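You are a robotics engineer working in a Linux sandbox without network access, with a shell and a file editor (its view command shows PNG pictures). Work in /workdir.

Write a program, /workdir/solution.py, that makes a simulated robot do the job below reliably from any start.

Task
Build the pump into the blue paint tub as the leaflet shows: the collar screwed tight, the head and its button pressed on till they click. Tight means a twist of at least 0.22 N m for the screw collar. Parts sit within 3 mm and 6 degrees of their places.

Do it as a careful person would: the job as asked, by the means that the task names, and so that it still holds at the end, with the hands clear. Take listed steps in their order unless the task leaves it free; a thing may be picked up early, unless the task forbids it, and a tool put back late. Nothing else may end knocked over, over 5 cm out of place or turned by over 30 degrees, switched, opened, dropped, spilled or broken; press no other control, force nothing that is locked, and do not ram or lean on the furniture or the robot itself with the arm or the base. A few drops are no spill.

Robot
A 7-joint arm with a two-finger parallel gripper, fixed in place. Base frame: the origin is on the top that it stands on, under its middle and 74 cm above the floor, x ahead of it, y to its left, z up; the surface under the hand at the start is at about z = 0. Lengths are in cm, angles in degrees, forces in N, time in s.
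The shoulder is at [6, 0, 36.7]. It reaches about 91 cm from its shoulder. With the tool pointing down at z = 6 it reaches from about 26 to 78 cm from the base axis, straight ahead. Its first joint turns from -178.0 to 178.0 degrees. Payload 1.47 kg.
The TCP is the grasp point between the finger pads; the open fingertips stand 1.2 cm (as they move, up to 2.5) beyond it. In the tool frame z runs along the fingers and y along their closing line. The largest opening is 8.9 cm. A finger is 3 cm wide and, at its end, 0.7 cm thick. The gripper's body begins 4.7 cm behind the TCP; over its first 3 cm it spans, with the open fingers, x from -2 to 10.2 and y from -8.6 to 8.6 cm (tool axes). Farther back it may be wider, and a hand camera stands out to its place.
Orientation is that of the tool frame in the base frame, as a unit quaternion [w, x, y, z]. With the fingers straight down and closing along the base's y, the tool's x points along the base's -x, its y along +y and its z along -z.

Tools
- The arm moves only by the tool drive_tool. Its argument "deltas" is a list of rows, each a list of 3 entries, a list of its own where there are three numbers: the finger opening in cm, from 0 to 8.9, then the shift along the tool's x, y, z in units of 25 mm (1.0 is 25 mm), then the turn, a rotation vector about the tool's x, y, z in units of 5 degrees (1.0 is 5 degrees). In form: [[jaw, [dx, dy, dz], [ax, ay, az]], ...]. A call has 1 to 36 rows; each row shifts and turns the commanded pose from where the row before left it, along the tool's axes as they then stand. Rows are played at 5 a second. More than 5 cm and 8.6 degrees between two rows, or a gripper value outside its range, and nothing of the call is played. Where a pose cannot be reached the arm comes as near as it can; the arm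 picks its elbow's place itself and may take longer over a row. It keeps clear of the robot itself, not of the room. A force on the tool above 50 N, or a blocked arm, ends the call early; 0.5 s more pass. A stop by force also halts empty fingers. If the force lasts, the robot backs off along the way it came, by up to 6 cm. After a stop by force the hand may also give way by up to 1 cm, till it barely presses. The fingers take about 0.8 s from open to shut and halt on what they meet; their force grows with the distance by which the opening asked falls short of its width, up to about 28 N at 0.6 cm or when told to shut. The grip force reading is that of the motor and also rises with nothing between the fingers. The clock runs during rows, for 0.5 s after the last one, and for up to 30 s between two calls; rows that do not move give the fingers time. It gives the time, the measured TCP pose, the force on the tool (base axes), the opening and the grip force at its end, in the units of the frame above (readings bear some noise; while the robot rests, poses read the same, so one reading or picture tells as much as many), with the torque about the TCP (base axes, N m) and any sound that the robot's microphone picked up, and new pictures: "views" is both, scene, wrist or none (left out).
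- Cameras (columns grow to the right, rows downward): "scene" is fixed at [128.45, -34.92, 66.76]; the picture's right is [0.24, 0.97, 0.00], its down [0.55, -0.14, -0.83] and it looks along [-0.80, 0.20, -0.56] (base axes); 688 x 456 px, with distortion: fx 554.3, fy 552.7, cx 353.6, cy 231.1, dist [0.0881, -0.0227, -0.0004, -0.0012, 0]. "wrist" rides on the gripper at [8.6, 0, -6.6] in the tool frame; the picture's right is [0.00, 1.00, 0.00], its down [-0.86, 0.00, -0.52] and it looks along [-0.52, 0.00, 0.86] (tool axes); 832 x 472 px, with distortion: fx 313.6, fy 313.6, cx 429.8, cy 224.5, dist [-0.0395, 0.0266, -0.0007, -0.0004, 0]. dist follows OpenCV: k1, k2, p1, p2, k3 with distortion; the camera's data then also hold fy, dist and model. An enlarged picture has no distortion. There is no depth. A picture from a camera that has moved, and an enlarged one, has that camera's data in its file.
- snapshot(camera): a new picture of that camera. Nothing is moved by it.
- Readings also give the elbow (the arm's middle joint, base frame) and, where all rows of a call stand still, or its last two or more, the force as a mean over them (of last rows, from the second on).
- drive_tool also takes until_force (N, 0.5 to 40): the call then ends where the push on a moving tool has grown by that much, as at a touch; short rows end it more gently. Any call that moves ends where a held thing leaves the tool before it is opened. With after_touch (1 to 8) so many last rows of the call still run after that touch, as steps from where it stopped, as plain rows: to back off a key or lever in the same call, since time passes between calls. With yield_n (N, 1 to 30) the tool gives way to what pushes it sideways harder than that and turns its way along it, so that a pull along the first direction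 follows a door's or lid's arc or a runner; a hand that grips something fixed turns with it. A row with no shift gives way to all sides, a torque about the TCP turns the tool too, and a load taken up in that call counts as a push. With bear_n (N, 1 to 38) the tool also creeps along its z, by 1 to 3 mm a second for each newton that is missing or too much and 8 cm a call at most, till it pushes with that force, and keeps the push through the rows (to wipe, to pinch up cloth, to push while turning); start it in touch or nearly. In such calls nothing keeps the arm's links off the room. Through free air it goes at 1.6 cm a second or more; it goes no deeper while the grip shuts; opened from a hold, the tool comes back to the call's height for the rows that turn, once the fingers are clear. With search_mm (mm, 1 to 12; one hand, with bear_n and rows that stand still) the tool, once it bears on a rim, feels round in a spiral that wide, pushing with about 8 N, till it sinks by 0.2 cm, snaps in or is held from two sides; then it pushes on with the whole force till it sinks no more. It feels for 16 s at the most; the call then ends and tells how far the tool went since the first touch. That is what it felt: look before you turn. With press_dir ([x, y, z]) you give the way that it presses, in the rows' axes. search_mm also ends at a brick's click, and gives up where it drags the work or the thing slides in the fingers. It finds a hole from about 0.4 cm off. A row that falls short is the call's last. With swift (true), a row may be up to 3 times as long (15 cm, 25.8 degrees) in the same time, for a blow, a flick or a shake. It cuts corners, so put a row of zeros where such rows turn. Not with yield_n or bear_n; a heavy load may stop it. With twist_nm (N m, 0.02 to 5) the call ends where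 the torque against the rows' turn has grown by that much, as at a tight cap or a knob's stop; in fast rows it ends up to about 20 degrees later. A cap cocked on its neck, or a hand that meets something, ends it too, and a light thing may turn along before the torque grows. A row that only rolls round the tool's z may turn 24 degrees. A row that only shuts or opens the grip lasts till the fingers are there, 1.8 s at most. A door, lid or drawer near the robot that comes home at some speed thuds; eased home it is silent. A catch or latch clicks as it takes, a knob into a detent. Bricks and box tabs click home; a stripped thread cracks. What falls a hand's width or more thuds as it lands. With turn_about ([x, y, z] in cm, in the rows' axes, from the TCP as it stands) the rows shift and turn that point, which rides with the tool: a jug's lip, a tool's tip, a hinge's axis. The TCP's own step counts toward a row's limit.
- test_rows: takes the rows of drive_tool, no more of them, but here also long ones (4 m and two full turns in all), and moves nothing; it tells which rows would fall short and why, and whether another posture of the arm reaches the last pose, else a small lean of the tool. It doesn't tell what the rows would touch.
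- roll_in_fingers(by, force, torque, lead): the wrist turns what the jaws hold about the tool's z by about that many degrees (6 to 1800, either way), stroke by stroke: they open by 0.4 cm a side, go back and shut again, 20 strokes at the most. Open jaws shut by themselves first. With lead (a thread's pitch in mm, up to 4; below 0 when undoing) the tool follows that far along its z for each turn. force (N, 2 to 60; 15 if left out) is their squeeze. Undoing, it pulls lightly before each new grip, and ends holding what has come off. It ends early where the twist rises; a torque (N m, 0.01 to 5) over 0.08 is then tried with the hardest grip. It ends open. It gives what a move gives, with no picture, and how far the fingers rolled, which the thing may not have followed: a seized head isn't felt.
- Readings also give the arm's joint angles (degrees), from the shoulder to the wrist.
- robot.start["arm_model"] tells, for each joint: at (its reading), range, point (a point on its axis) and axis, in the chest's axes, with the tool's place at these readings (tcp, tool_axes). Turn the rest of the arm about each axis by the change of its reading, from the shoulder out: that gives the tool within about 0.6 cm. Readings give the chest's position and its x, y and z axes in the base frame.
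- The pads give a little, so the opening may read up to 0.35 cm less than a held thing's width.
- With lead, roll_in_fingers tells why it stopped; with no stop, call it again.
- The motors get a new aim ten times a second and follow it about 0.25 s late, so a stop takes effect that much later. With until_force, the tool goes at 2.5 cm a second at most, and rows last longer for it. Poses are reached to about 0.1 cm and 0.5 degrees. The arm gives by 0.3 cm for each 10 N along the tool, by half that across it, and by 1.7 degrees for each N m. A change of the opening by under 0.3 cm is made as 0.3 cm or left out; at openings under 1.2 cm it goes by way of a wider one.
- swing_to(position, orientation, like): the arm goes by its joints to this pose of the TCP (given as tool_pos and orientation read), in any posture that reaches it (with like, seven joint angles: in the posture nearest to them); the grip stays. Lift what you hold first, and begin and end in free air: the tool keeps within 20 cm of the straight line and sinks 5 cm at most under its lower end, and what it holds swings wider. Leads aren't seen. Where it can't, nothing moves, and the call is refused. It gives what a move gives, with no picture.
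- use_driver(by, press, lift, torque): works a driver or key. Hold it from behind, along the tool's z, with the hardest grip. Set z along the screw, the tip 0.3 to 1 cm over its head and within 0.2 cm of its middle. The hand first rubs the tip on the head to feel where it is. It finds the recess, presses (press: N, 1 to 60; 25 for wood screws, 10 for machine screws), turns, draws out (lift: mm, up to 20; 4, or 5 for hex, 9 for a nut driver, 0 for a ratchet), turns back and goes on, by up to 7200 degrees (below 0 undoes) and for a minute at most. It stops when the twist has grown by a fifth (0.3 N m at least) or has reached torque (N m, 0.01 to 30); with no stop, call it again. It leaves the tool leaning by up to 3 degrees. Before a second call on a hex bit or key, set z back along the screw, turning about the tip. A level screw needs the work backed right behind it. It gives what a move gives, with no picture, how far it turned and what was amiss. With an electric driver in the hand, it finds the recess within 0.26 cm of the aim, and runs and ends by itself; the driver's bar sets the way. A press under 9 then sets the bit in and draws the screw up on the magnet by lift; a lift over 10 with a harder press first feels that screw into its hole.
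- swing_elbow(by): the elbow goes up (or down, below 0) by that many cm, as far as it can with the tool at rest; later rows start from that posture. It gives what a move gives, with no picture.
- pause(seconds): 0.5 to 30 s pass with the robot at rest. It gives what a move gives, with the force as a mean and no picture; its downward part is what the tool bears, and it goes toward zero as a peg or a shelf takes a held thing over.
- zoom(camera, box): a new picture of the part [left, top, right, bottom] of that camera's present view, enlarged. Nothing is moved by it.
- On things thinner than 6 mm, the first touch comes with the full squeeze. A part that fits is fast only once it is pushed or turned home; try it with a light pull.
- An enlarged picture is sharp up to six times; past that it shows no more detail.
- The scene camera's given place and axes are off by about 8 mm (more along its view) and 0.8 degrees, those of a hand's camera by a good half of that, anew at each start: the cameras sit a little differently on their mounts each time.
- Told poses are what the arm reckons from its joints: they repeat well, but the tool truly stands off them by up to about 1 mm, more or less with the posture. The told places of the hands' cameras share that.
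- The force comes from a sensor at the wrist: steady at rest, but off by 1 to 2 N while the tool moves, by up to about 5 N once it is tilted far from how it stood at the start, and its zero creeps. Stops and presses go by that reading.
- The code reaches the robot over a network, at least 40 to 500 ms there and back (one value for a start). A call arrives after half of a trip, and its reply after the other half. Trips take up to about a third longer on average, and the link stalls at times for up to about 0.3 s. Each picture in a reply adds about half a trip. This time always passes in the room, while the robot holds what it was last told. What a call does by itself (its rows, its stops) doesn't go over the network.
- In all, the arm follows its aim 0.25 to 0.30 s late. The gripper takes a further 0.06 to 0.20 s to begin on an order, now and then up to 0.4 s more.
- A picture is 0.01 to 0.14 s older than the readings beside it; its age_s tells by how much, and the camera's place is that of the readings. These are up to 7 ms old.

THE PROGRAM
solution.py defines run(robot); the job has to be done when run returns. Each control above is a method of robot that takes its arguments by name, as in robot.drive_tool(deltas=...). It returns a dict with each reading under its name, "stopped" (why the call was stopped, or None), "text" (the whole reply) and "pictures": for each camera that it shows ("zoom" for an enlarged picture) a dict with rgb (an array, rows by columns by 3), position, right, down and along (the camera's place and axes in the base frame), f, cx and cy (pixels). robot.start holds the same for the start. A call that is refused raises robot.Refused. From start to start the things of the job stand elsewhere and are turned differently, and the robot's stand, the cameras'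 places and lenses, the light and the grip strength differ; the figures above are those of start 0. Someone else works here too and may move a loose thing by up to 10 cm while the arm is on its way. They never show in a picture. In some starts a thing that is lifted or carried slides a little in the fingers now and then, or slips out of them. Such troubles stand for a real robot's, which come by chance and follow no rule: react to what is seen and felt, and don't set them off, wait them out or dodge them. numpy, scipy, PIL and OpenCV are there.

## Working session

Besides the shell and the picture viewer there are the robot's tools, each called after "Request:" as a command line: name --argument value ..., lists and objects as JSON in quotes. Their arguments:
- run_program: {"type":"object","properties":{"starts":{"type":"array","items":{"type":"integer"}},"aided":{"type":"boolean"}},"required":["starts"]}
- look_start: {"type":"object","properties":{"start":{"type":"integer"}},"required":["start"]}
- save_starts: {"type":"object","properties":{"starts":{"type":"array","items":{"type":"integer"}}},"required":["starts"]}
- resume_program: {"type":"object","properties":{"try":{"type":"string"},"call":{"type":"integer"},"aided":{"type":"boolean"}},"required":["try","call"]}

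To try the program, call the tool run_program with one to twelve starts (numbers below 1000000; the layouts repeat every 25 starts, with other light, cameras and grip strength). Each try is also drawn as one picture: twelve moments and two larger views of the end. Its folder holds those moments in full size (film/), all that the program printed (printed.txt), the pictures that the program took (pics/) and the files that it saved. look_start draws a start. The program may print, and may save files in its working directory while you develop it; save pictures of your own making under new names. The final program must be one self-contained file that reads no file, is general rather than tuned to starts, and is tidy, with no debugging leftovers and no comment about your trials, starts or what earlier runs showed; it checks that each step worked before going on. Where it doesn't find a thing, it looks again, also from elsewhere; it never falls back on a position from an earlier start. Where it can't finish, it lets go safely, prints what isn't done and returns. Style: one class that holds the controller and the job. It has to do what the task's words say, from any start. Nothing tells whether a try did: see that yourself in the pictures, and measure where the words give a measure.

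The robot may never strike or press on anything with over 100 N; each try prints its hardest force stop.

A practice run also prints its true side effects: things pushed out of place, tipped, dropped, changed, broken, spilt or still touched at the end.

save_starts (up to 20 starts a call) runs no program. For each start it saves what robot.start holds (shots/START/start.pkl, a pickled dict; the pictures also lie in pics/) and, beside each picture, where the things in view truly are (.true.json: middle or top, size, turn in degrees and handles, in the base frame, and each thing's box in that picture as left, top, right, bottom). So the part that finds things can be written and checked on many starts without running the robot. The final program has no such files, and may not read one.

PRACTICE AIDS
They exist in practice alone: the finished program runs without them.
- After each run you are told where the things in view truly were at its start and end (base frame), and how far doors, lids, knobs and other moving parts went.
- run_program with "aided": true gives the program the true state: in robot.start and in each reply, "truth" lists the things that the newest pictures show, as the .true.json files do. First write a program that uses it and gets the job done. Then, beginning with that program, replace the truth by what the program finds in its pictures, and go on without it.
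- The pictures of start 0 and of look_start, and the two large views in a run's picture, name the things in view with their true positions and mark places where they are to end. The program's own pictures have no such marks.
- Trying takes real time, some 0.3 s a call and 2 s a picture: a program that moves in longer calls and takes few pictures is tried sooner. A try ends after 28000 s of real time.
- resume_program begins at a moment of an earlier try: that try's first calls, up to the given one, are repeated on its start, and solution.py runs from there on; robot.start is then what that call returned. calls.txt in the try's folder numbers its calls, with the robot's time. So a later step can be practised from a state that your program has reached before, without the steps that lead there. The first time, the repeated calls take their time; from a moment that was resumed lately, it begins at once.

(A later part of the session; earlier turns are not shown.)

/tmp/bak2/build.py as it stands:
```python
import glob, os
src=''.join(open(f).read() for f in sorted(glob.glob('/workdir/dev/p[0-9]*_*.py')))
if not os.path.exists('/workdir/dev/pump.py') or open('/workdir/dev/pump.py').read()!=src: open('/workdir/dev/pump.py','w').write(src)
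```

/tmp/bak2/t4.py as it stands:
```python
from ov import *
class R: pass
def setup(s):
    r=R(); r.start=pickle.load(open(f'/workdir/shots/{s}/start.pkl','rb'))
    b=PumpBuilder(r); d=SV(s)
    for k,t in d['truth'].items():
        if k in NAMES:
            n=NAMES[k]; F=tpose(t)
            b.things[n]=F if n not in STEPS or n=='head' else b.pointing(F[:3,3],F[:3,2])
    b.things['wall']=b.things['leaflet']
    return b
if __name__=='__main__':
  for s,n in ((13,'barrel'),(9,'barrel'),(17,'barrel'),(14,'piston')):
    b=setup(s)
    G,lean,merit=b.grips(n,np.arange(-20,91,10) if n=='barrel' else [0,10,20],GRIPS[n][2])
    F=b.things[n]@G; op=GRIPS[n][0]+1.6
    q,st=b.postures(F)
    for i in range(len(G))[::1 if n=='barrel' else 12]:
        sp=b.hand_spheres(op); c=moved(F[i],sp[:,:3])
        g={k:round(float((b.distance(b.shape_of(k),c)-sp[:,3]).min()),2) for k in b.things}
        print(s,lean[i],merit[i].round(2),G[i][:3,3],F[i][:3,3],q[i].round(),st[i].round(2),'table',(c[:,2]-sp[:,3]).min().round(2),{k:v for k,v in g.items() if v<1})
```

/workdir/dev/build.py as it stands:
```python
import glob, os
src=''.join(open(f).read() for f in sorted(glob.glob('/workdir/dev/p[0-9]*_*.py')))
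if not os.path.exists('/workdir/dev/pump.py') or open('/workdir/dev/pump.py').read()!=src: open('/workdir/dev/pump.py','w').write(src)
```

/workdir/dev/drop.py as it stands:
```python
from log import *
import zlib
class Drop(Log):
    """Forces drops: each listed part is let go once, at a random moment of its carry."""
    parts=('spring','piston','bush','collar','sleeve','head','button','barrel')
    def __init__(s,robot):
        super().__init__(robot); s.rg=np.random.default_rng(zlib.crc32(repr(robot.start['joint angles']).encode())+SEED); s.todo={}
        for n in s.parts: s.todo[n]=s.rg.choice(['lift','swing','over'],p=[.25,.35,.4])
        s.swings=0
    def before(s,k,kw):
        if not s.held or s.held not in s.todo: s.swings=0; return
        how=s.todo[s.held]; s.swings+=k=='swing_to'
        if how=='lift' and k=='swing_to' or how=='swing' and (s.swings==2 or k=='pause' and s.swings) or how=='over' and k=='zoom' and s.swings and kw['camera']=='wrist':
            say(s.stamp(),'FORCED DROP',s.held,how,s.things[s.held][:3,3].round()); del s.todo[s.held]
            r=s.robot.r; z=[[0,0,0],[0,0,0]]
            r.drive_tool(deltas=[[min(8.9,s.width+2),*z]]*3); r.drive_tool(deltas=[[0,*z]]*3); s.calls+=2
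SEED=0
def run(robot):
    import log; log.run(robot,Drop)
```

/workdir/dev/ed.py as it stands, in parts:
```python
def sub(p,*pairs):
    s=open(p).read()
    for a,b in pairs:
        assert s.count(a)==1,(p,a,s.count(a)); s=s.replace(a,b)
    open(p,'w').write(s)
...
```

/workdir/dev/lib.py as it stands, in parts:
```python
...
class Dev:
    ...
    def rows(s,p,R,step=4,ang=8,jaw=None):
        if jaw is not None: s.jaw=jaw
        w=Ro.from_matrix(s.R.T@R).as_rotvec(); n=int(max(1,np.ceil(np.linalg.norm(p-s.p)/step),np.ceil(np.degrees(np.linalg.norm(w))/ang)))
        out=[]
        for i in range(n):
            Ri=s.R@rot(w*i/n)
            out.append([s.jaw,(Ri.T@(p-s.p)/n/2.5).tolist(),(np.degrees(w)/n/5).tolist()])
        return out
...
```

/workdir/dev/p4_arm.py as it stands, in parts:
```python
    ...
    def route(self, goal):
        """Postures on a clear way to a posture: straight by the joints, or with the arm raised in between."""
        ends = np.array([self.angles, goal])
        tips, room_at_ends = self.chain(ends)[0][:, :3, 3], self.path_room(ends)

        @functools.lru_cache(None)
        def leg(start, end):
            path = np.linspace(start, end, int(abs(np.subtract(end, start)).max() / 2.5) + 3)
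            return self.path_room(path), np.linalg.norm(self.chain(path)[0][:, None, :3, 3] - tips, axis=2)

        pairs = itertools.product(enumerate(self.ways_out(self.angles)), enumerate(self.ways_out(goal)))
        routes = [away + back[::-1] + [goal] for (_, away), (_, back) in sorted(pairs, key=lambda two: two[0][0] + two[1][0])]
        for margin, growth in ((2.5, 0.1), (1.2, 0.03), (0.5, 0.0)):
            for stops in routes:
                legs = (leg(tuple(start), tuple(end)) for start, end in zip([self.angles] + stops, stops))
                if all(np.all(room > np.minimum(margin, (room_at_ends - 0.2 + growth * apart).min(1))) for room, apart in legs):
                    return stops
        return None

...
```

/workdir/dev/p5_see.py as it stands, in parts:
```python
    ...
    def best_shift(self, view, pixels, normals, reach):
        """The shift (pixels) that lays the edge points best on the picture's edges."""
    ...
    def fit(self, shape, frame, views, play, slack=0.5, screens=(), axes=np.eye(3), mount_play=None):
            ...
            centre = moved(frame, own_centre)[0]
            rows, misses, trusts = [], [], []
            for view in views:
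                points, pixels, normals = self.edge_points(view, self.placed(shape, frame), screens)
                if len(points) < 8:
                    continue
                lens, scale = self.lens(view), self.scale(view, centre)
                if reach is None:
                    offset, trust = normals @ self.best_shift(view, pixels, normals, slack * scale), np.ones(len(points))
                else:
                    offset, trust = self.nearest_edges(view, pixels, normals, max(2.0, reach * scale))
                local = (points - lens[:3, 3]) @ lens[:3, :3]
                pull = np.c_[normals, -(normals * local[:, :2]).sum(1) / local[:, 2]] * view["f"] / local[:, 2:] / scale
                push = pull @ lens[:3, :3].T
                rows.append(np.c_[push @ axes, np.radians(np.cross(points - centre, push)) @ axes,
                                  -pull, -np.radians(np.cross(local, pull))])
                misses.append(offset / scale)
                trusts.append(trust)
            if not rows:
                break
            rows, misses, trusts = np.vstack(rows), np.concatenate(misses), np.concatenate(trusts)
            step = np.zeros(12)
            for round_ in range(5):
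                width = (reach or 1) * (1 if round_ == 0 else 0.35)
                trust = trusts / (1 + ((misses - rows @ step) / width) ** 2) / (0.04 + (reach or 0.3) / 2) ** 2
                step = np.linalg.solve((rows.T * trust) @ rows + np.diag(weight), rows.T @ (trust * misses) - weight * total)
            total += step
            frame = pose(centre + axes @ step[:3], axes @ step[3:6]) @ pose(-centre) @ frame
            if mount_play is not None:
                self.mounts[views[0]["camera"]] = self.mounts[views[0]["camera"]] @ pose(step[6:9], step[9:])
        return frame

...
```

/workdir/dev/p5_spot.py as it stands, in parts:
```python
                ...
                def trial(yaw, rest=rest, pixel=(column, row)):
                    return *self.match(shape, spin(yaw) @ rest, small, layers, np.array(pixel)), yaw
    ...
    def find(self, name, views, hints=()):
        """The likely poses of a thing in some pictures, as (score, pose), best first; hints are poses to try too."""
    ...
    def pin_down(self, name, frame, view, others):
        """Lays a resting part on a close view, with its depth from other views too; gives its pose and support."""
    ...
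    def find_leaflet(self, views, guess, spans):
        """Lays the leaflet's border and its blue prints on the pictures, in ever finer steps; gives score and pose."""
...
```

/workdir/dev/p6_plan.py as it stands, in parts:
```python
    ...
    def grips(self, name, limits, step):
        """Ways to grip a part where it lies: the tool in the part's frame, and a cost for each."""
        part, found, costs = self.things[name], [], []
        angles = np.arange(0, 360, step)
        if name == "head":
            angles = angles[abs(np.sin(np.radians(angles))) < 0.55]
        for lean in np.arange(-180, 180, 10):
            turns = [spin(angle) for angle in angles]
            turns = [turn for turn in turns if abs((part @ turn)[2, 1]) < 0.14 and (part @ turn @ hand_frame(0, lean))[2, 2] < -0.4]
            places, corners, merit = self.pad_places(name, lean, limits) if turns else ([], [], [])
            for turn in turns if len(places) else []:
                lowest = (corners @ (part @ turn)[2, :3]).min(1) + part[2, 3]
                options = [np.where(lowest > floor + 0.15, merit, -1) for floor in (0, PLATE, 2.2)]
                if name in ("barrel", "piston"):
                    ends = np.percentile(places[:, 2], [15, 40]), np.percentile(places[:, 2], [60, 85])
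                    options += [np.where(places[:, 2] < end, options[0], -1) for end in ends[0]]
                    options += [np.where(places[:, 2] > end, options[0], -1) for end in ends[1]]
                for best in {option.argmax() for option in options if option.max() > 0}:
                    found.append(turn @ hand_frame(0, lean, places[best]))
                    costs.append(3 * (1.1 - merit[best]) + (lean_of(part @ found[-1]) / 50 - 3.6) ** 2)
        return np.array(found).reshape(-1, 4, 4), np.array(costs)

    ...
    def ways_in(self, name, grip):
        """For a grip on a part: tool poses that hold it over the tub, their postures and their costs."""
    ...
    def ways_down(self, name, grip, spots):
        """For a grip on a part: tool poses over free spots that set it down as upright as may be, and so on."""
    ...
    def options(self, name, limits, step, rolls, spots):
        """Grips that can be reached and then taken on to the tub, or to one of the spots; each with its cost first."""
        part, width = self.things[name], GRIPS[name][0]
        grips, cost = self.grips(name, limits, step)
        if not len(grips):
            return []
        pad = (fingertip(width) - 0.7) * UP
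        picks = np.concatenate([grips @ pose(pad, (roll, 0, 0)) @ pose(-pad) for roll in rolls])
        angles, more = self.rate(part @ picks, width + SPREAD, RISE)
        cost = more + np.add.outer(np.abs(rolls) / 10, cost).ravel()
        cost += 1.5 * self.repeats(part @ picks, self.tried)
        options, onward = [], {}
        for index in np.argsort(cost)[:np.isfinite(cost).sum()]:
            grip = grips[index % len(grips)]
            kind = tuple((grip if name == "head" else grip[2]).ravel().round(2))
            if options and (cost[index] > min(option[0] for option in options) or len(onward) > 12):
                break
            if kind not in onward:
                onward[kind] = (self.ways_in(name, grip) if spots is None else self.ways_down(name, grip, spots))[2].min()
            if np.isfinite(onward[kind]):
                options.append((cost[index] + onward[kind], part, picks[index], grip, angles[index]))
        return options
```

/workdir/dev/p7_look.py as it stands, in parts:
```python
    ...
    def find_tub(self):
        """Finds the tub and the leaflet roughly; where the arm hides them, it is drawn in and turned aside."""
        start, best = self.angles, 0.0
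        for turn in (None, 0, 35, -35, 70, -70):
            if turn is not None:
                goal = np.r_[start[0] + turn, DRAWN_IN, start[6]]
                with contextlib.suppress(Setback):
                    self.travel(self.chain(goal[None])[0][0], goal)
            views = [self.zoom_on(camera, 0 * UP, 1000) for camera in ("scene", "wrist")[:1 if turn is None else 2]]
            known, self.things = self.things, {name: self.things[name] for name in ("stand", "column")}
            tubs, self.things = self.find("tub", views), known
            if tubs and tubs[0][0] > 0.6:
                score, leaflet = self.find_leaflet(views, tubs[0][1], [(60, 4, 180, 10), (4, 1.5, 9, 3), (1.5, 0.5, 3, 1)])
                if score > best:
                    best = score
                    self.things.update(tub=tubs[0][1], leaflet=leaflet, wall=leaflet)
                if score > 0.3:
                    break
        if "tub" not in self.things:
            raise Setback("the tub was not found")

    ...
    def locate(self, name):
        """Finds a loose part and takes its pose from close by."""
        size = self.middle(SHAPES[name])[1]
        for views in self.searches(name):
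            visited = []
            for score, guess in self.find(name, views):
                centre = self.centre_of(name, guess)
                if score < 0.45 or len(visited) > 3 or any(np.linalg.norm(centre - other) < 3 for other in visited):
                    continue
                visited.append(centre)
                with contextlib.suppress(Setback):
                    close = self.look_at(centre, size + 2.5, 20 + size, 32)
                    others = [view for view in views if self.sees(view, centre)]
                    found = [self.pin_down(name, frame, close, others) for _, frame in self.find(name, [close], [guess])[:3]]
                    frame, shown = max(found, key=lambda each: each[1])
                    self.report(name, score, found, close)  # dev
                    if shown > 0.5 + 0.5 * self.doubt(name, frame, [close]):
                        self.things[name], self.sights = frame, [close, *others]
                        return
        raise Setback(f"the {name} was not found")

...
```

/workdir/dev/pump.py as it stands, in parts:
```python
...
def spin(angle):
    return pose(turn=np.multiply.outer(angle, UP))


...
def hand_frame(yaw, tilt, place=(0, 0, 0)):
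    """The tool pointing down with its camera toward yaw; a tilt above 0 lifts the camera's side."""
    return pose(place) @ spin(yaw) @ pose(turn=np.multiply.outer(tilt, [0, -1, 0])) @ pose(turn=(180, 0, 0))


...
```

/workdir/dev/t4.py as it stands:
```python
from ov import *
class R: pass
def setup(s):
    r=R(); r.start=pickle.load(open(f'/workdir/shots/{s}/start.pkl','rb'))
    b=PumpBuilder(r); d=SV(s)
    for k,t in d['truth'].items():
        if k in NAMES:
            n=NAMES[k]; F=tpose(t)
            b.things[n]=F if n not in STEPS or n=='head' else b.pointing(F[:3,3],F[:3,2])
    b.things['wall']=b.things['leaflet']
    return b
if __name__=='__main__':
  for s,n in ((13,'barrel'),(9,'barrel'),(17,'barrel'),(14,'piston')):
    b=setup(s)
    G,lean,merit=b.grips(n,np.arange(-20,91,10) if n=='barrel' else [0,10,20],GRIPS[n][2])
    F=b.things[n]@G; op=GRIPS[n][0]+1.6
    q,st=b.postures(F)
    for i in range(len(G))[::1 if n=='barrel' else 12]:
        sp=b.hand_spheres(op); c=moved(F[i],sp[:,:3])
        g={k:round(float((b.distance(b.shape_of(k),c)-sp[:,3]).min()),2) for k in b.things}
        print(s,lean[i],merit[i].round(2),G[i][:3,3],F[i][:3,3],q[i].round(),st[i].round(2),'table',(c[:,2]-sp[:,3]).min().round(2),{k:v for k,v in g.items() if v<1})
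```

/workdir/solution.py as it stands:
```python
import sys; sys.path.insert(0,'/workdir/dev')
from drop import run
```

```bash
cd /workdir/dev; cat > final.py <<'EOF'
import glob, sys, re
src=''.join(open(f).read() for f in sorted(glob.glob('/workdir/dev/p[0-9]*_*.py')))
src=''.join(l for l in src.splitlines(True) if not l.rstrip().endswith('# dev'))
out=sys.argv[1] if len(sys.argv)>1 else '/workdir/dev/final_out.py'
open(out,'w').write(src)
for i,l in enumerate(src.splitlines(),1):
    if len(l)>120: print(i,len(l),l.strip()[:100])
compile(src,out,'exec'); print('ok',len(src.splitlines()),'lines')
EOF
python final.py; python -m pyflakes final_out.py 2>&1 | head; cat ov.py; ls /workdir /workdir/runs
```

```text
391 126 routes = [away + back[::-1] + [goal] for (_, away), (_, back) in sorted(pairs, key=lambda two: two[0
395 128 if all(np.all(room > np.minimum(margin, (room_at_ends - 0.2 + growth * apart).min(1))) for room, apa
662 121 offset, trust = normals @ self.best_shift(view, pixels, normals, slack * scale), np.ones(len(points)
679 125 step = np.linalg.solve((rows.T * trust) @ rows + np.diag(weight), rows.T @ (trust * misses) - weight
765 122 best = max((trial(best[2] + k * step, rest, pixel) for k in (-1, 0, 1)), key=lambda each: each[0])
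934 132 turns = [turn for turn in turns if abs((part @ turn)[2, 1]) < 0.14 and (part @ turn @ hand_frame(0, 
1060 122 onward[kind] = (self.ways_in(name, grip) if spots is None else self.ways_down(name, grip, spots))[2]
1139 123 score, leaflet = self.find_leaflet(views, tubs[0][1], [(60, 4, 180, 10), (4, 1.5, 9, 3), (1.5, 0.5, 
1231 125 found = [self.pin_down(name, frame, close, others) for _, frame in self.find(name, [close], [guess])
ok 1692 lines
python3.13: No module named pyflakes
exec(open('/workdir/dev/build.py').read())
from pump import *
from sv import SV
from mont import mont
import time,pickle,glob,os
np.set_printoptions(precision=2,suppress=True,linewidth=160)
NAMES={'blue paint tub':'tub','pump barrel':'barrel','valve ball':'ball','pump spring':'spring','pump piston':'piston','guide bush':'bush','lock sleeve':'sleeve','screw collar':'collar','pump head':'head','blue button':'button','leaflet':'leaflet','well rack':'well rack','peg rack':'peg rack'}
def tpose(t):
    n=NAMES[t['name']]; c=np.array(t['centre']); h=t['size'][2]
    if n=='head': return pose(c,(0,0,t['yaw']-90))@pose((-3.15,0,-1.6))
    if n=='ball': return pose(c-[0,0,.65])
    return pose(c,(0,0,t['yaw']))@pose(turn=(t['tilt'],0,0))@pose((0,0,-h/2))
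def draw(b,v,shapes,k=1,col=(0,255,255)):
    im=np.ascontiguousarray(v['rgb'][:,:,::-1].clip(0,255).astype(np.uint8))
    if k!=1: im=cv2.resize(im,None,fx=k,fy=k,interpolation=cv2.INTER_CUBIC)
    for sh in shapes:
        _,px,_=b.edge_points(v,sh,[])
        for p in px: cv2.circle(im,tuple(np.round(((p+.5)*k-.5)*8).astype(int)),8,col,-1,cv2.LINE_AA,3)
    return im
class Fake:
    def __init__(s,k): s.start=pickle.load(open(f'/workdir/shots/{k}/start.pkl','rb'))
def offline(k):
    b=PumpBuilder(Fake(k)); b.mounts['wrist']=pickle.load(open('/workdir/dev/mounts.pkl','rb'))[k][0]; return b
def state(path,start=None):
    import re
    k=int(re.search(r'start(\d+)',path).group(1)) if start is None else start
    f=Fake(k if os.path.exists(f'/workdir/shots/{k}') else 0); sp=os.path.dirname(path)+'/start.pkl'
    if os.path.exists(sp): f.start=pickle.load(open(sp,'rb'))
    b=PumpBuilder(f); d=pickle.load(open(path,'rb')); b.things['column']=pose(); d['things'].setdefault('column',pose())
    for key in('things','mounts','hold','held','built','tool','angles','opening','label','table'):
        if key in d: setattr(b,key,d[key])
    if 'angles' not in d: b.angles=b.postures(b.tool[None])[0][0]
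    def revive(v):
        sm=cv2.GaussianBlur(np.asarray(v['raw'],np.float32),(0,0),.9); return dict(v,rgb=sm,tone=np.sqrt(sm+8)*24)
    return b,[revive(v) for v in d['views']],d['truth']
/workdir:
dev
pics
runs
shots
solution.py
start0
viz

/workdir/runs:
002_start0
003_start15
004_start15
005_start9
006_start14
007_start9
008_start0
008_start1
008_start2
008_start3
008_start4
008_start5
008_start6
008_start7
008_start8
008_start9
009_start10
009_start11
009_start12
009_start13
009_start14
009_start15
009_start16
009_start17
009_start18
009_start19
010_start14
011_start14
012_start14
013_start14
014_start14
015_start14
016_start0
016_start1
016_start10
016_start5
017_start0
017_start10
017_start27
017_start28
017_start32
017_start34
017_start44
017_start5
018_start11
018_start12
018_start27
018_start6
018_start7
018_start8
```

```bash
cd /workdir/dev; cat ed.py; python - <<'EOF'
from ed import *
sub('p4_arm.py',
("""        routes = [away + back[::-1] + [goal] for (_, away), (_, back) in sorted(pairs, key=lambda two: two[0][0] + two[1][0])]
""","""        pairs = sorted(pairs, key=lambda pair: pair[0][0] + pair[1][0])
        routes = [away + back[::-1] + [goal] for (_, away), (_, back) in pairs]
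"""),
("""                if all(np.all(room > np.minimum(margin, (room_at_ends - 0.2 + growth * apart).min(1))) for room, apart in legs):
""","""                if all(np.all(room > np.minimum(margin, (room_at_ends - 0.2 + growth * apart).min(1)))
                       for room, apart in legs):
"""))
sub('p5_see.py',
("""                    offset, trust = normals @ self.best_shift(view, pixels, normals, slack * scale), np.ones(len(points))
""","""                    offset = normals @ self.best_shift(view, pixels, normals, slack * scale)
                    trust = np.ones(len(points))
"""),
("""                step = np.linalg.solve((rows.T * trust) @ rows + np.diag(weight), rows.T @ (trust * misses) - weight * total)
""","""                system = (rows.T * trust) @ rows + np.diag(weight)
                step = np.linalg.solve(system, rows.T @ (trust * misses) - weight * total)
"""))
sub('p5_spot.py',
("""                        best = max((trial(best[2] + k * step, rest, pixel) for k in (-1, 0, 1)), key=lambda each: each[0])
""","""                        trials = [trial(best[2] + k * step, rest, pixel) for k in (-1, 0, 1)]
                        best = max(trials, key=lambda each: each[0])
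"""))
sub('p6_plan.py',
("""            turns = [spin(angle) for angle in angles]
            turns = [turn for turn in turns if abs((part @ turn)[2, 1]) < 0.14 and (part @ turn @ hand_frame(0, lean))[2, 2] < -0.4]
""","""            tools = part @ spin(angles) @ hand_frame(0, lean)
            turns = list(spin(angles)[(abs(tools[:, 2, 1]) < 0.14) & (tools[:, 2, 2] < -0.4)])
"""),
("""                onward[kind] = (self.ways_in(name, grip) if spots is None else self.ways_down(name, grip, spots))[2].min()
""","""                ways = self.ways_in(name, grip) if spots is None else self.ways_down(name, grip, spots)
                onward[kind] = ways[2].min()
"""))
sub('p7_look.py',
("""                score, leaflet = self.find_leaflet(views, tubs[0][1], [(60, 4, 180, 10), (4, 1.5, 9, 3), (1.5, 0.5, 3, 1)])
""","""                spans = [(60, 4, 180, 10), (4, 1.5, 9, 3), (1.5, 0.5, 3, 1)]
                score, leaflet = self.find_leaflet(views, tubs[0][1], spans)
"""),
("""                    found = [self.pin_down(name, frame, close, others) for _, frame in self.find(name, [close], [guess])[:3]]
""","""                    rough = self.find(name, [close], [guess])[:3]
                    found = [self.pin_down(name, frame, close, others) for _, frame in rough]
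"""))
EOF
python final.py; cp final_out.py ../solution.py; cat t25.py
```

```text
def sub(p,*pairs):
    s=open(p).read()
    for a,b in pairs:
        assert s.count(a)==1,(p,a,s.count(a)); s=s.replace(a,b)
    open(p,'w').write(s)
def cut(p,a,b,new):
    s=open(p).read(); i=s.index(a); j=s.index(b,i) if b else len(s); open(p,'w').write(s[:i]+new+s[j:])
ok 1700 lines
from t4 import *
import sys
def rand(seed):
    rg=np.random.default_rng(seed); b=setup(seed%20); L=b.things['leaflet']
    names=[n for n in STEPS if n!='head']
    for n in names: b.things.pop(n,None)
    for n in names:
        while True:
            rest=b.rests(n)[0] if n!='spring' or rg.random()>.15 else b.rests(n)[1]
            F=spin(rg.uniform(0,360))@rest; c=b.centre_of(n,F)
            p=moved(L,np.array([rg.uniform(-42,43),-9.65-rg.uniform(-6,42)*(1 if rg.random()<.5 else .45),0]))[0]
            F=pose((p-c)*[1,1,0])@F
            r=np.hypot(*p[:2])
            if not 21<r<86: continue
            pts=np.vstack([moved(F,b.skin(pc,12).reshape(-1,3)) for pc in SHAPES[n]]); pts=np.vstack([pts,(pts[12:]+pts[:-12])/2]); pts[:,2]=.5
            g={m:min(b.distance(b.shape_of(m),pts+h*UP).min() for h in(0,1,3,8)) for m in b.things}
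            if min(g.values())>.9 and g['leaflet']>1.5 and g['stand']>2: break
        b.things[n]=F
    return b
def sim(s):
    b=rand(s); out=[]; b.zoom_on=lambda *a: None
    def spots():
        turns, reaches = grid(np.arange(-90, 91, 6.0), np.arange(34, 65, 5)); sp = reaches[:, None] * level(turns)
        gaps = {name: b.distance(b.shape_of(name), sp + 2 * UP) for name in b.things if name != b.held}
        room = np.min([gap - 8 * (name in ("tub", "leaflet", "wall", "stand")) for name, gap in gaps.items()], 0)
        far=-((sp-b.things['leaflet'][:3,3])@b.things['leaflet'][:3,1])
        return sp[np.argsort(-(np.minimum(room, 14)- 0.05 * abs(reaches - 48)-(far>55)*9))[:3]]
    b.free_spots=spots
    def goto(angles,target):
        b.angles=angles; b.tool=target
        if b.held: b.things[b.held]=b.tool@b.hold
        return True
    b.swing=lambda stops,target: goto(stops[-1],target)
    b.label=heading(b.things['tub'][:3,0])-90; tub=b.things['tub'][:3,3]
    def locate(n):
        c=b.centre_of(n); b.look_at(c*[1,1,0],15,38,skip=STEPS); F=b.things.pop(n)
        try: b.look_at(c,3,20+b.middle(SHAPES[n])[1],32)
        finally: b.things[n]=F
    def pick(n,F,pick,grip,ang):
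        b.things[n]=F; b.opening=GRIPS[n][0]+SPREAD; b.travel(raised(b.things[n]@pick,RISE),ang); b.held=n; b.hold=np.linalg.inv(grip); b.opening=0
        out.append('%s%.0f'%(n[:3],180-lean_of(b.tool)))
    def set_down():
        n=b.held; b.travel_to_best(*b.ways_down(n,np.linalg.inv(b.hold),spots())); F=b.things[n]; out[-1]+='R'
        rest=min(b.rests(n),key=lambda r:abs(lean_of(r)-lean_of(F))); R=spin(heading(F[:3,2])-heading(rest[:3,2]))@rest
        b.things[n]=pose((b.centre_of(n)-b.centre_of(n,R))*[1,1,0])@R; b.held=None; b.opening=GRIPS[n][0]+SPREAD
    b.locate,b.pick,b.set_down=locate,pick,set_down
    for n in STEPS:
        try:
            b.fetch(n); b.travel_to_best(*b.ways_in(n,np.linalg.inv(b.hold)))
        except Setback as e:
            F=b.things[n]; c=b.centre_of(n); L=b.things['leaflet']
            near=sorted((round(float(b.distance(b.shape_of(m),c)),1),m) for m in b.things if m!=n)[:2]
            out.append('**%s:%s r%.0f h%.0f lean%.0f %s**'%(n,str(e)[-14:],np.hypot(*c[:2]),heading(c),lean_of(F),near))
        b.held=None; b.opening=GRIPS[n][0]+SPREAD; b.things[n]=pose(tub+FASTENED.get(n,LEVELS[n][0])*UP)@spin(b.label); b.built.append(n)
        if b.path_room(b.angles[None])[0]<0: b.angles=np.r_[b.angles[0],DRAWN_IN,0]
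    print(s,*[o for o in out if len(o)>5 or 'R' in o or int(o[3:])>45],flush=True)
if __name__=='__main__':
    for s in (range(int(sys.argv[1]),int(sys.argv[2])) if sys.argv[1]!='l' else map(int,sys.argv[2:])): sim(s)
```

```bash
cd /workdir; cp solution.py dev/final_v1.py; echo "import sys; sys.path.insert(0,'/workdir/dev'); from log import run" > solution.py
cd dev; OMP_NUM_THREADS=1 timeout 500 python t25.py 0 4
```

```text
0
1 spr10R
2
3
```

Request:
run_program --starts '[27,38,40,41,42,43]' --aided true

```text
start 27: the program ran to its end; ended at 1010 s after 672 calls; force stops 0; side effects: none; picture: runs/019_start27/film.png
truly, at the start (base frame, cm): blue paint tub middle [44.3, 24.0, 7.5], turned 4.0 degrees; pump barrel middle [48.5, 41.0, 1.5], turned 93.0 degrees; valve ball middle [31.3, 19.2, 0.7], turned 38.0 degrees; pump spring middle [51.4, 37.4, 2.0], turned 47.0 degrees; pump piston middle [37.2, 36.6, 4.3], turned -3.0 degrees; guide bush middle [63.1, 28.1, 1.8], turned -33.0 degrees; lock sleeve middle [56.6, 14.5, 1.3], turned 171.0 degrees; screw collar middle [18.9, 11.2, 1.5], turned -15.0 degrees; pump head middle [71.1, 33.4, 5.6], turned 76.0 degrees; blue button middle [13.4, 45.8, 0.9], turned 41.0 degrees; leaflet middle [44.2, 55.7, 13.3], turned 1.0 degrees; well rack middle [23.0, 31.0, 2.4], turned 0.0 degrees; peg rack middle [66.0, 26.4, 2.7], turned -14.0 degrees
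truly, at the end (base frame, cm): blue paint tub middle [44.3, 24.0, 7.5], turned 4.0 degrees; lock sleeve middle [44.3, 23.8, 17.9], turned 141.0 degrees; screw collar middle [44.3, 24.0, 15.1], turned -52.0 degrees; pump head middle [44.6, 20.7, 21.3], turned 4.0 degrees; blue button middle [44.3, 23.9, 23.4], turned -49.0 degrees; well rack middle [23.0, 31.0, 2.4], turned 0.0 degrees
[192|295|378|v22] setback: the spring stuck on its way down
[672|1009|1523|v68] DONE

start 38: the program ran to its end; ended at 915 s after 550 calls; force stops 0; side effects: none; picture: runs/019_start38/film.png
truly, at the start (base frame, cm): blue paint tub middle [44.8, 18.5, 7.5], turned -7.0 degrees; pump barrel middle [57.5, 24.3, 1.5], turned -178.0 degrees; valve ball middle [57.9, 8.0, 0.7], turned 94.0 degrees; pump spring middle [49.9, -1.5, 2.0], turned 83.0 degrees; pump piston middle [31.1, 19.2, 5.1], turned 98.0 degrees; guide bush middle [53.0, -9.9, 1.0], turned 10.0 degrees; lock sleeve middle [75.2, -0.3, 1.3], turned -23.0 degrees; screw collar middle [26.7, 26.8, 1.5], turned 152.0 degrees; pump head middle [72.5, 25.9, 5.6], turned 85.0 degrees; blue button middle [17.8, 11.9, 0.9], turned 73.0 degrees; well rack middle [28.8, 10.0, 2.4], turned 1.0 degrees; peg rack middle [68.6, 18.3, 2.7], turned -5.0 degrees
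truly, at the end (base frame, cm): blue paint tub middle [44.8, 18.6, 7.5], turned -15.0 degrees; lock sleeve middle [44.8, 18.7, 17.9], turned -140.0 degrees; screw collar middle [44.8, 18.6, 15.1], turned -155.0 degrees; pump head middle [44.0, 15.7, 21.3], turned -15.0 degrees; blue button middle [44.7, 18.7, 23.4], turned -154.0 degrees; well rack middle [28.8, 10.0, 2.4], turned 1.0 degrees; leaflet middle [48.0, 42.7, 13.3], turned 0.0 degrees
[361|640|805|v43] setback: the sleeve slipped in the fingers or out of them
[550|914|1313|v64] DONE

start 40: the program ran to its end; ended at 729 s after 555 calls; force stops 0; side effects: none; picture: runs/019_start40/film.png
truly, at the start (base frame, cm): blue paint tub middle [50.3, -15.6, 7.5], turned -52.0 degrees; pump barrel middle [34.6, -7.0, 1.7], turned -134.0 degrees; valve ball middle [40.9, 2.7, 1.5], turned -168.0 degrees; pump spring middle [41.2, -5.0, 2.0], turned 54.0 degrees; pump piston middle [26.3, 9.0, 4.3], turned -161.0 degrees; guide bush middle [62.0, -10.3, 1.0], turned -165.0 degrees; lock sleeve middle [67.4, -33.6, 1.3], turned -45.0 degrees; screw collar middle [50.2, 4.1, 1.5], turned 31.0 degrees; pump head middle [74.4, -20.8, 5.6], turned 48.0 degrees; blue button middle [34.3, 13.4, 0.9], turned -43.0 degrees; well rack middle [37.6, 4.3, 2.4], turned -48.0 degrees; leaflet middle [72.3, 6.6, 13.3], turned -49.0 degrees
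truly, at the end (base frame, cm): blue paint tub middle [50.3, -15.6, 7.5], turned -58.0 degrees; lock sleeve middle [50.2, -15.6, 17.9], turned -106.0 degrees; screw collar middle [50.3, -15.6, 15.1], turned 108.0 degrees; pump head middle [47.6, -17.3, 21.3], turned -57.0 degrees; blue button middle [50.2, -15.6, 23.4], turned -58.0 degrees; well rack middle [37.6, 4.3, 2.4], turned -48.0 degrees
[555|729|1154|v61] DONE

start 41: the program ran to its end; ended at 794 s after 565 calls; force stops 0; side effects: none; picture: runs/019_start41/film.png
truly, at the start (base frame, cm): blue paint tub middle [48.0, 30.9, 7.5], turned -152.0 degrees; pump barrel middle [2.0, 34.1, 1.5], turned -67.0 degrees; valve ball middle [34.7, 14.1, 0.7], turned -78.0 degrees; pump spring middle [50.3, 10.3, 2.0], turned 99.0 degrees; pump piston middle [21.8, 22.5, 5.1], turned 135.0 degrees; guide bush middle [73.6, 22.4, 1.0], turned 93.0 degrees; lock sleeve middle [65.9, 11.5, 1.3], turned -179.0 degrees; screw collar middle [42.6, 12.4, 1.5], turned -96.0 degrees; pump head middle [66.2, 34.0, 5.6], turned 90.0 degrees; blue button middle [7.2, 27.7, 0.9], turned 45.0 degrees; leaflet middle [42.7, 52.5, 13.3], turned 0.0 degrees; well rack middle [24.7, 26.1, 2.4], turned 3.0 degrees
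truly, at the end (base frame, cm): blue paint tub middle [48.0, 30.9, 7.5], turned -161.0 degrees; lock sleeve middle [48.0, 30.9, 17.9], turned 74.0 degrees; screw collar middle [48.0, 30.9, 15.1], turned 22.0 degrees; pump head middle [47.0, 33.8, 21.3], turned -161.0 degrees; blue button middle [48.0, 30.8, 23.4], turned -75.0 degrees; leaflet middle [42.7, 52.5, 13.3], turned 0.0 degrees; well rack middle [24.7, 26.1, 2.4], turned 3.0 degrees; peg rack middle [63.0, 26.0, 2.7], turned 0.0 degrees
[565|793|1277|v63] DONE

start 42: the program ran to its end; ended at 986 s after 588 calls; force stops 0; side effects: none; picture: runs/019_start42/film.png
truly, at the start (base frame, cm): blue paint tub middle [44.8, 8.4, 7.5], turned -89.0 degrees; pump barrel middle [23.5, 11.1, 1.5], turned -93.0 degrees; valve ball middle [38.8, 37.0, 0.7], turned 2.0 degrees; pump spring middle [53.8, 29.5, 2.0], turned 174.0 degrees; pump piston middle [24.5, 23.3, 5.1], turned 78.0 degrees; guide bush middle [45.7, 28.6, 1.0], turned 106.0 degrees; lock sleeve middle [41.9, 21.4, 1.3], turned -24.0 degrees; screw collar middle [13.9, 41.2, 1.5], turned 133.0 degrees; pump head middle [71.2, 34.4, 5.6], turned 102.0 degrees; blue button middle [32.0, 26.1, 0.9], turned -157.0 degrees; leaflet middle [51.8, 51.6, 13.3], turned 3.0 degrees; well rack middle [23.4, 27.8, 2.4], turned 3.0 degrees
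truly, at the end (base frame, cm): blue paint tub middle [44.7, 8.3, 7.5], turned -97.0 degrees; lock sleeve middle [44.6, 8.4, 17.9], turned -100.0 degrees; screw collar middle [44.7, 8.3, 15.1], turned -152.0 degrees; pump head middle [41.5, 8.8, 21.3], turned -99.0 degrees; blue button middle [44.6, 8.4, 23.4], turned 114.0 degrees
[499|859|1151|v59] setback: the button is not between the fingers as it should be
[587|986|1394|v67] DONE

start 43: the program ran to its end; ended at 865 s after 621 calls; force stops 0; side effects: none; picture: runs/019_start43/film.png
truly, at the start (base frame, cm): blue paint tub middle [41.8, 29.7, 7.5], turned -5.0 degrees; pump barrel middle [30.9, 42.9, 1.5], turned 62.0 degrees; pump spring middle [55.0, 20.6, 2.0], turned -86.0 degrees; pump piston middle [13.3, 51.2, 4.3], turned 79.0 degrees; guide bush middle [55.4, 32.5, 1.0], turned -163.0 degrees; lock sleeve middle [78.3, 14.5, 1.3], turned 145.0 degrees; screw collar middle [43.6, 7.6, 1.5], turned 159.0 degrees; pump head middle [67.3, 41.3, 5.6], turned 111.0 degrees; blue button middle [37.2, 17.7, 0.9], turned -54.0 degrees
truly, at the end (base frame, cm): blue paint tub middle [41.7, 29.8, 7.5], turned -12.0 degrees; lock sleeve middle [41.7, 29.7, 17.9], turned 104.0 degrees; screw collar middle [41.7, 29.8, 15.1], turned -80.0 degrees; pump head middle [41.1, 26.6, 21.3], turned -12.0 degrees; blue button middle [41.7, 29.7, 23.4], turned 156.0 degrees; well rack middle [23.0, 31.0, 2.4], turned 0.0 degrees
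[621|865|1410|v61] DONE
```

```bash
cd /workdir/runs; for s in 27 38 40 41 42 43; do echo "=== $s"; grep -nE '!!|MOVED|REFUSED|NOWAY|STOPPED|NOT SEATED|REGRASP|spout|DONE|MISSING' 019_start$s/log.txt | cut -c1-220; done
```

```text
=== 27
8:   plan barrel REGRASP  lean 100 [0.   1.66 6.39] 2.6s
41:[192|295|378|v22] !! setback: the spring stuck on its way down
96:   STOPPED roll_in_fingers the twist at the wrist rose to the torque asked for [44.24, 23.92, 16.95] [-0.3, 0.1, 0.4]
139:[672|1009|1523|v67] spout sup 0.82 off -0.6 err [ 0.06 -0.08  0.11] lean 1/1 yaw 0.6
140:[672|1009|1523|v68] !! DONE
=== 38
77:   STOPPED roll_in_fingers the twist at the wrist rose to the torque asked for [44.79, 18.56, 16.82] [-0.6, 0.3, -0.1]
85:   STOPPED drive_tool stopped in row 5: the held thing left the tool; the commanded pose is now the measured one [75.28, -0.14, 9.16] [0.0, 0.0, 0.3]
86:[361|640|805|v43] !! setback: the sleeve slipped in the fingers or out of them
127:[550|914|1313|v63] spout sup 0.89 off 0.4 err [0.01 0.06 0.17] lean 1/0 yaw 0.4
128:[550|914|1313|v64] !! DONE
=== 40
80:   STOPPED roll_in_fingers the twist at the wrist rose to the torque asked for [50.31, -15.66, 16.99] [0.7, 0.9, -0.2]
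123:[555|729|1154|v60] spout sup 0.85 off -0.8 err [ 0.05 -0.01  0.25] lean 1/1 yaw 0.1
124:[555|729|1154|v61] !! DONE
=== 41
82:   STOPPED roll_in_fingers the twist at the wrist rose to the torque asked for [47.99, 30.83, 16.77] [-0.2, -0.1, -0.7]
125:[565|793|1277|v62] spout sup 0.85 off 1.2 err [-0.17  0.01  0.06] lean 1/0 yaw -0.4
126:[565|793|1277|v63] !! DONE
=== 42
2:   REFUSED swing_to it found no way there; nothing moved [-110.  -28.   -3.  116.   -1.   92.  -30.] [-115.  -72.   -3.  123.    7.  116.  -32.] [ 4. -9. 56.]
9:   plan barrel REGRASP  lean 100 [0.   1.36 7.84] 1.4s
83:   STOPPED roll_in_fingers the twist at the wrist rose to the torque asked for [44.73, 8.3, 16.86] [-0.7, 1.2, 0.5]
116:[499|859|1151|v59] !! setback: the button is not between the fingers as it should be
132:[587|986|1394|v66] spout sup 0.86 off 2.0 err [-0.04  0.01  0.17] lean 1/1 yaw 0.5
133:[587|986|1394|v67] !! DONE
=== 43
81:   STOPPED roll_in_fingers the twist at the wrist rose to the torque asked for [41.83, 29.72, 16.88] [-0.4, 0.1, -0.1]
124:[621|865|1410|v60] spout sup 0.82 off -0.2 err [ 0.09 -0.05  0.1 ] lean 1/1 yaw 0.2
125:[621|865|1410|v61] !! DONE
```

```bash
cd /workdir/runs; sed -n '/== spring/,/== piston/p' 019_start27/log.txt | cut -c1-260; echo; sed -n '/== sleeve/,/== head/p' 019_start38/log.txt | cut -c1-260; echo;  sed -n '/== button/,$p' 019_start42/log.txt | cut -c1-260
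```

```text
[145|230|295|v17] == spring
   stack ['scene'] [0.02 0.  ] 0.61 err [ 0.1  -0.11 -0.01] 
[152|238|307|v18] locate spring 1.03 ['0.77@0', '0.58@91', '0.57@91'] [51.37 37.35  0.02] err [-0.03 -0.05  0.02] lean 0/0
   plan spring direct  lean 0 [0.   0.   4.11] 0.5s
[156|247|316|v20] pick spring sup 0.70 d 0.11 err [ 0.07 -0.09  0.03] lean 0/0 tool lean 0
   stack ['scene'] [ 0.02 -0.  ] 0.62 err [ 0.1  -0.12 -0.01] 
   stack ['wrist', 'scene'] [0.15 0.06] 0.74 err [ 0.23 -0.05 -0.01] 
[173|269|343|v21] held spring sup ['0.73', '0.65'] err [ 0.62 -0.12 -0.58] lean 1/0 slid [-0.65 -0.07  0.62] [-0.4  1.2 -0. ] | barrel err [-0.   -0.09 -0.07] lean 0/0
 19.48/3 19.47/5 19.47/6 19.47/9 19.45/11 19.45/12 19.43/13 19.31/13   entry [0. 0.] z 14.70 [ 0.1 -2.2 13.4] None
 19.30/14   lowered z 14.69 want 13.61 [ 0.9 -2.9 14.5] None
[192|295|378|v22] !! setback: the spring stuck on its way down
[198|311|391|v22] == spring
   stack ['scene'] [-0.18 -0.06] 0.75 err [ 0.05 -0.11 -0.01] 
[205|321|405|v23] locate spring 1.09 ['0.75@0', '0.57@96', '0.54@86'] [52.68 -1.02 -0.01] err [-0.02 -0.02 -0.01] lean 0/0
   plan spring direct  lean 0 [0.   0.   4.11] 0.5s
[209|330|410|v25] pick spring sup 0.84 d 0.12 err [ 0.03 -0.12  0.04] lean 0/0 tool lean 0
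   stack ['scene'] [-0.18 -0.06] 0.75 err [ 0.05 -0.11 -0.01] 
   stack ['wrist', 'scene'] [-0.2  -0.08] 0.69 err [ 0.03 -0.13 -0.01] 
[226|352|432|v26] held spring sup ['0.66', '0.58'] err [-0.37  0.01 -0.26] lean 1/0 slid [-0.37  0.01  0.34] [ 0.3 -1.3  0. ] | barrel err [-0.03 -0.19 -0.06] lean 0/0
 19.46/3 19.46/5 19.46/7 19.46/10 19.46/12 19.47/14 19.46/15   entry [0. 0.] z 15.05 [-2.9 -0.7 15. ] None
 19.44/2 19.44/4 19.43/7 19.43/10 19.43/12 19.43/14 19.43/16   entry [0.22 0.  ] z 15.02 [-3.4 -2.6 15.6] None
 19.43/3 19.43/4 19.43/7 19.43/10 19.44/12 19.42/13 19.42/15   entry [0.   0.22] z 15.01 [-2.  -1.9 14.7] None
   entry [-0.22  0.  ] z 14.58 [ 0.1 -0.1  0. ] None
   lowered z 13.87 want 13.84 [0.1 0.2 0.3] None
[283|425|569|v27] bore spring sup 0.97 share 0.28
[283|425|569|v28] == piston

[339|604|774|v39] == sleeve
   stack ['scene'] [-0.    0.05] 0.76 err [0.04 0.13 0.06] lea
[347|616|785|v40] locate sleeve 1.26 ['0.96@0', '0.29@90', '0.29@90'] [75.28 -0.21  0.04] err [0.08 0.09 0.04] lean 0/0
   plan sleeve direct  lean 0 [0. 0. 3.] 0.5s
[351|624|792|v42] pick sleeve sup 0.96 d 0.03 err [0.06 0.09 0.06] lean 0/0 tool lean 0
   STOPPED drive_tool stopped in row 5: the held thing left the tool; the commanded pose is now the measured one [75.28, -0.14, 9.16] [0.0, 0.0, 0.3]
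[361|640|805|v43] !! setback: the sleeve slipped in the fingers or out of them
[362|641|806|v43] == sleeve
   stack ['scene'] [0.   0.04] 0.73 err [0.05 0.13 0.06] lea
[369|650|817|v44] locate sleeve 1.39 ['0.83@0', '0.40@87', '0.39@93'] [80.13 -0.84  0.06] err [0.03 0.16 0.06] lean 0/180
   plan sleeve direct  lean 20 [ 0.25 -0.14  3.41] 0.6s
[373|658|823|v46] pick sleeve sup 0.89 d 0.06 err [-0.01  0.15  0.1 ] lean 0/180 tool lean 20
   stack ['scene'] [0.   0.04] 0.74 err [0.05 0.13 0.06] lea
   stack ['wrist', 'scene'] [0.02 0.05] 0.76 err [0.07 0.13 0.06] lea
[392|684|852|v47] held sleeve sup ['0.80', '0.68'] err [-0.04  0.16  0.03] lean 0/180 slid [-0.06 -0.14  0.03] [-0.   0.1 -0. ] | piston err [0.07 0.13 0.08] lean 1/0
   entry [0. 0.] z 20.19 [-0.2  0.  -0.1] None
   lowered z 16.66 want 16.60 [ 0.1 -0.1  0.9] None
[405|702|875|v48] seated sleeve 0.93/0.96 [-0.08  0.12 16.62] err [-0.02  0.05  0.02] lean 0/180
[405|702|875|v49] == head

[479|826|1125|v55] == button
   stack ['scene'] [-0.01 -0.01] 0.70 err [-0.12  0.04  0.03] 
[486|838|1135|v56] locate button 1.41 ['0.88@0', '0.53@180'] [31.98 26.15  0.04] err [-0.02  0.05 -0.01] lean 0/0
   plan button direct  lean 0 [-0.71 -0.71  3.28] 0.3s
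[490|845|1141|v58] pick button sup 0.92 d 0.05 err [-0.    0.03 -0.05] lean 0/0 tool lean 0
[499|859|1151|v59] !! setback: the button is not between the fingers as it should be
[501|865|1155|v59] == button
   stack ['scene'] [-0.01 -0.01] 0.70 err [-0.12  0.05  0.03] 
[508|874|1165|v60] locate button 1.38 ['0.80@0', '0.43@180'] [34.88 31.83 -0.03] err [-0.12 -0.07 -0.08] lean 0/0
   plan button direct  lean 0 [-0.26 -0.97  3.28] 0.3s
[512|882|1171|v62] pick button sup 0.94 d 0.08 err [-0.05 -0.05 -0.07] lean 0/0 tool lean 0
   stack ['scene'] [-0.01 -0.01] 0.70 err [-0.12  0.05  0.03] 
   stack ['wrist', 'scene'] [0.02 0.  ] 0.87 err [-0.09  0.06  0.03] 
[529|905|1194|v63] held button sup ['0.85', '0.68'] err [-0.09 -0.04  0.04] lean 1/1 slid [-0.01 -0.03 -0.05] [-0.1 -0.6 -0. ] | head err [-0.04 -0.04  0.04] lean 0/0 yaw 0.5
   entry [0. 0.] z 22.76 [-0.1 -0.4  1.2] None
   lowered z 22.76 want 22.69 [-0.1 -0.4  1.2] None
[541|920|1214|v64] seated button 0.86/0.95 [ 0.08 -0.09 22.76] err [-0.01 -0.03  0.01] lean 0/0
 26.87/4 26.86/7 26.86/8 26.84/10 26.85/12 26.82/13 26.80/15 26.79/17 26.78/19 26.77/20 26.76/21 26.75/24 26.74/26 26.73/28 26.72/29 26.71/31   heard snap drive_tool
 26.66/33[575|969|1374|v65] seated button 0.82/0.94 [ 0.02 -0.05 22.6 ] err [ 0.02 -0.09  0.05] lean 1/1
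   stack ['scene'] [ 0.02 -0.01] 0.66 err [-0.07  0.05  0.03] 
[584|982|1387|v66] label 173.5 err 0.5
[587|986|1394|v66] spout sup 0.86 off 2.0 err [-0.04  0.01  0.17] lean 1/1 yaw 0.5
[587|986|1394|v67] !! DONE
```

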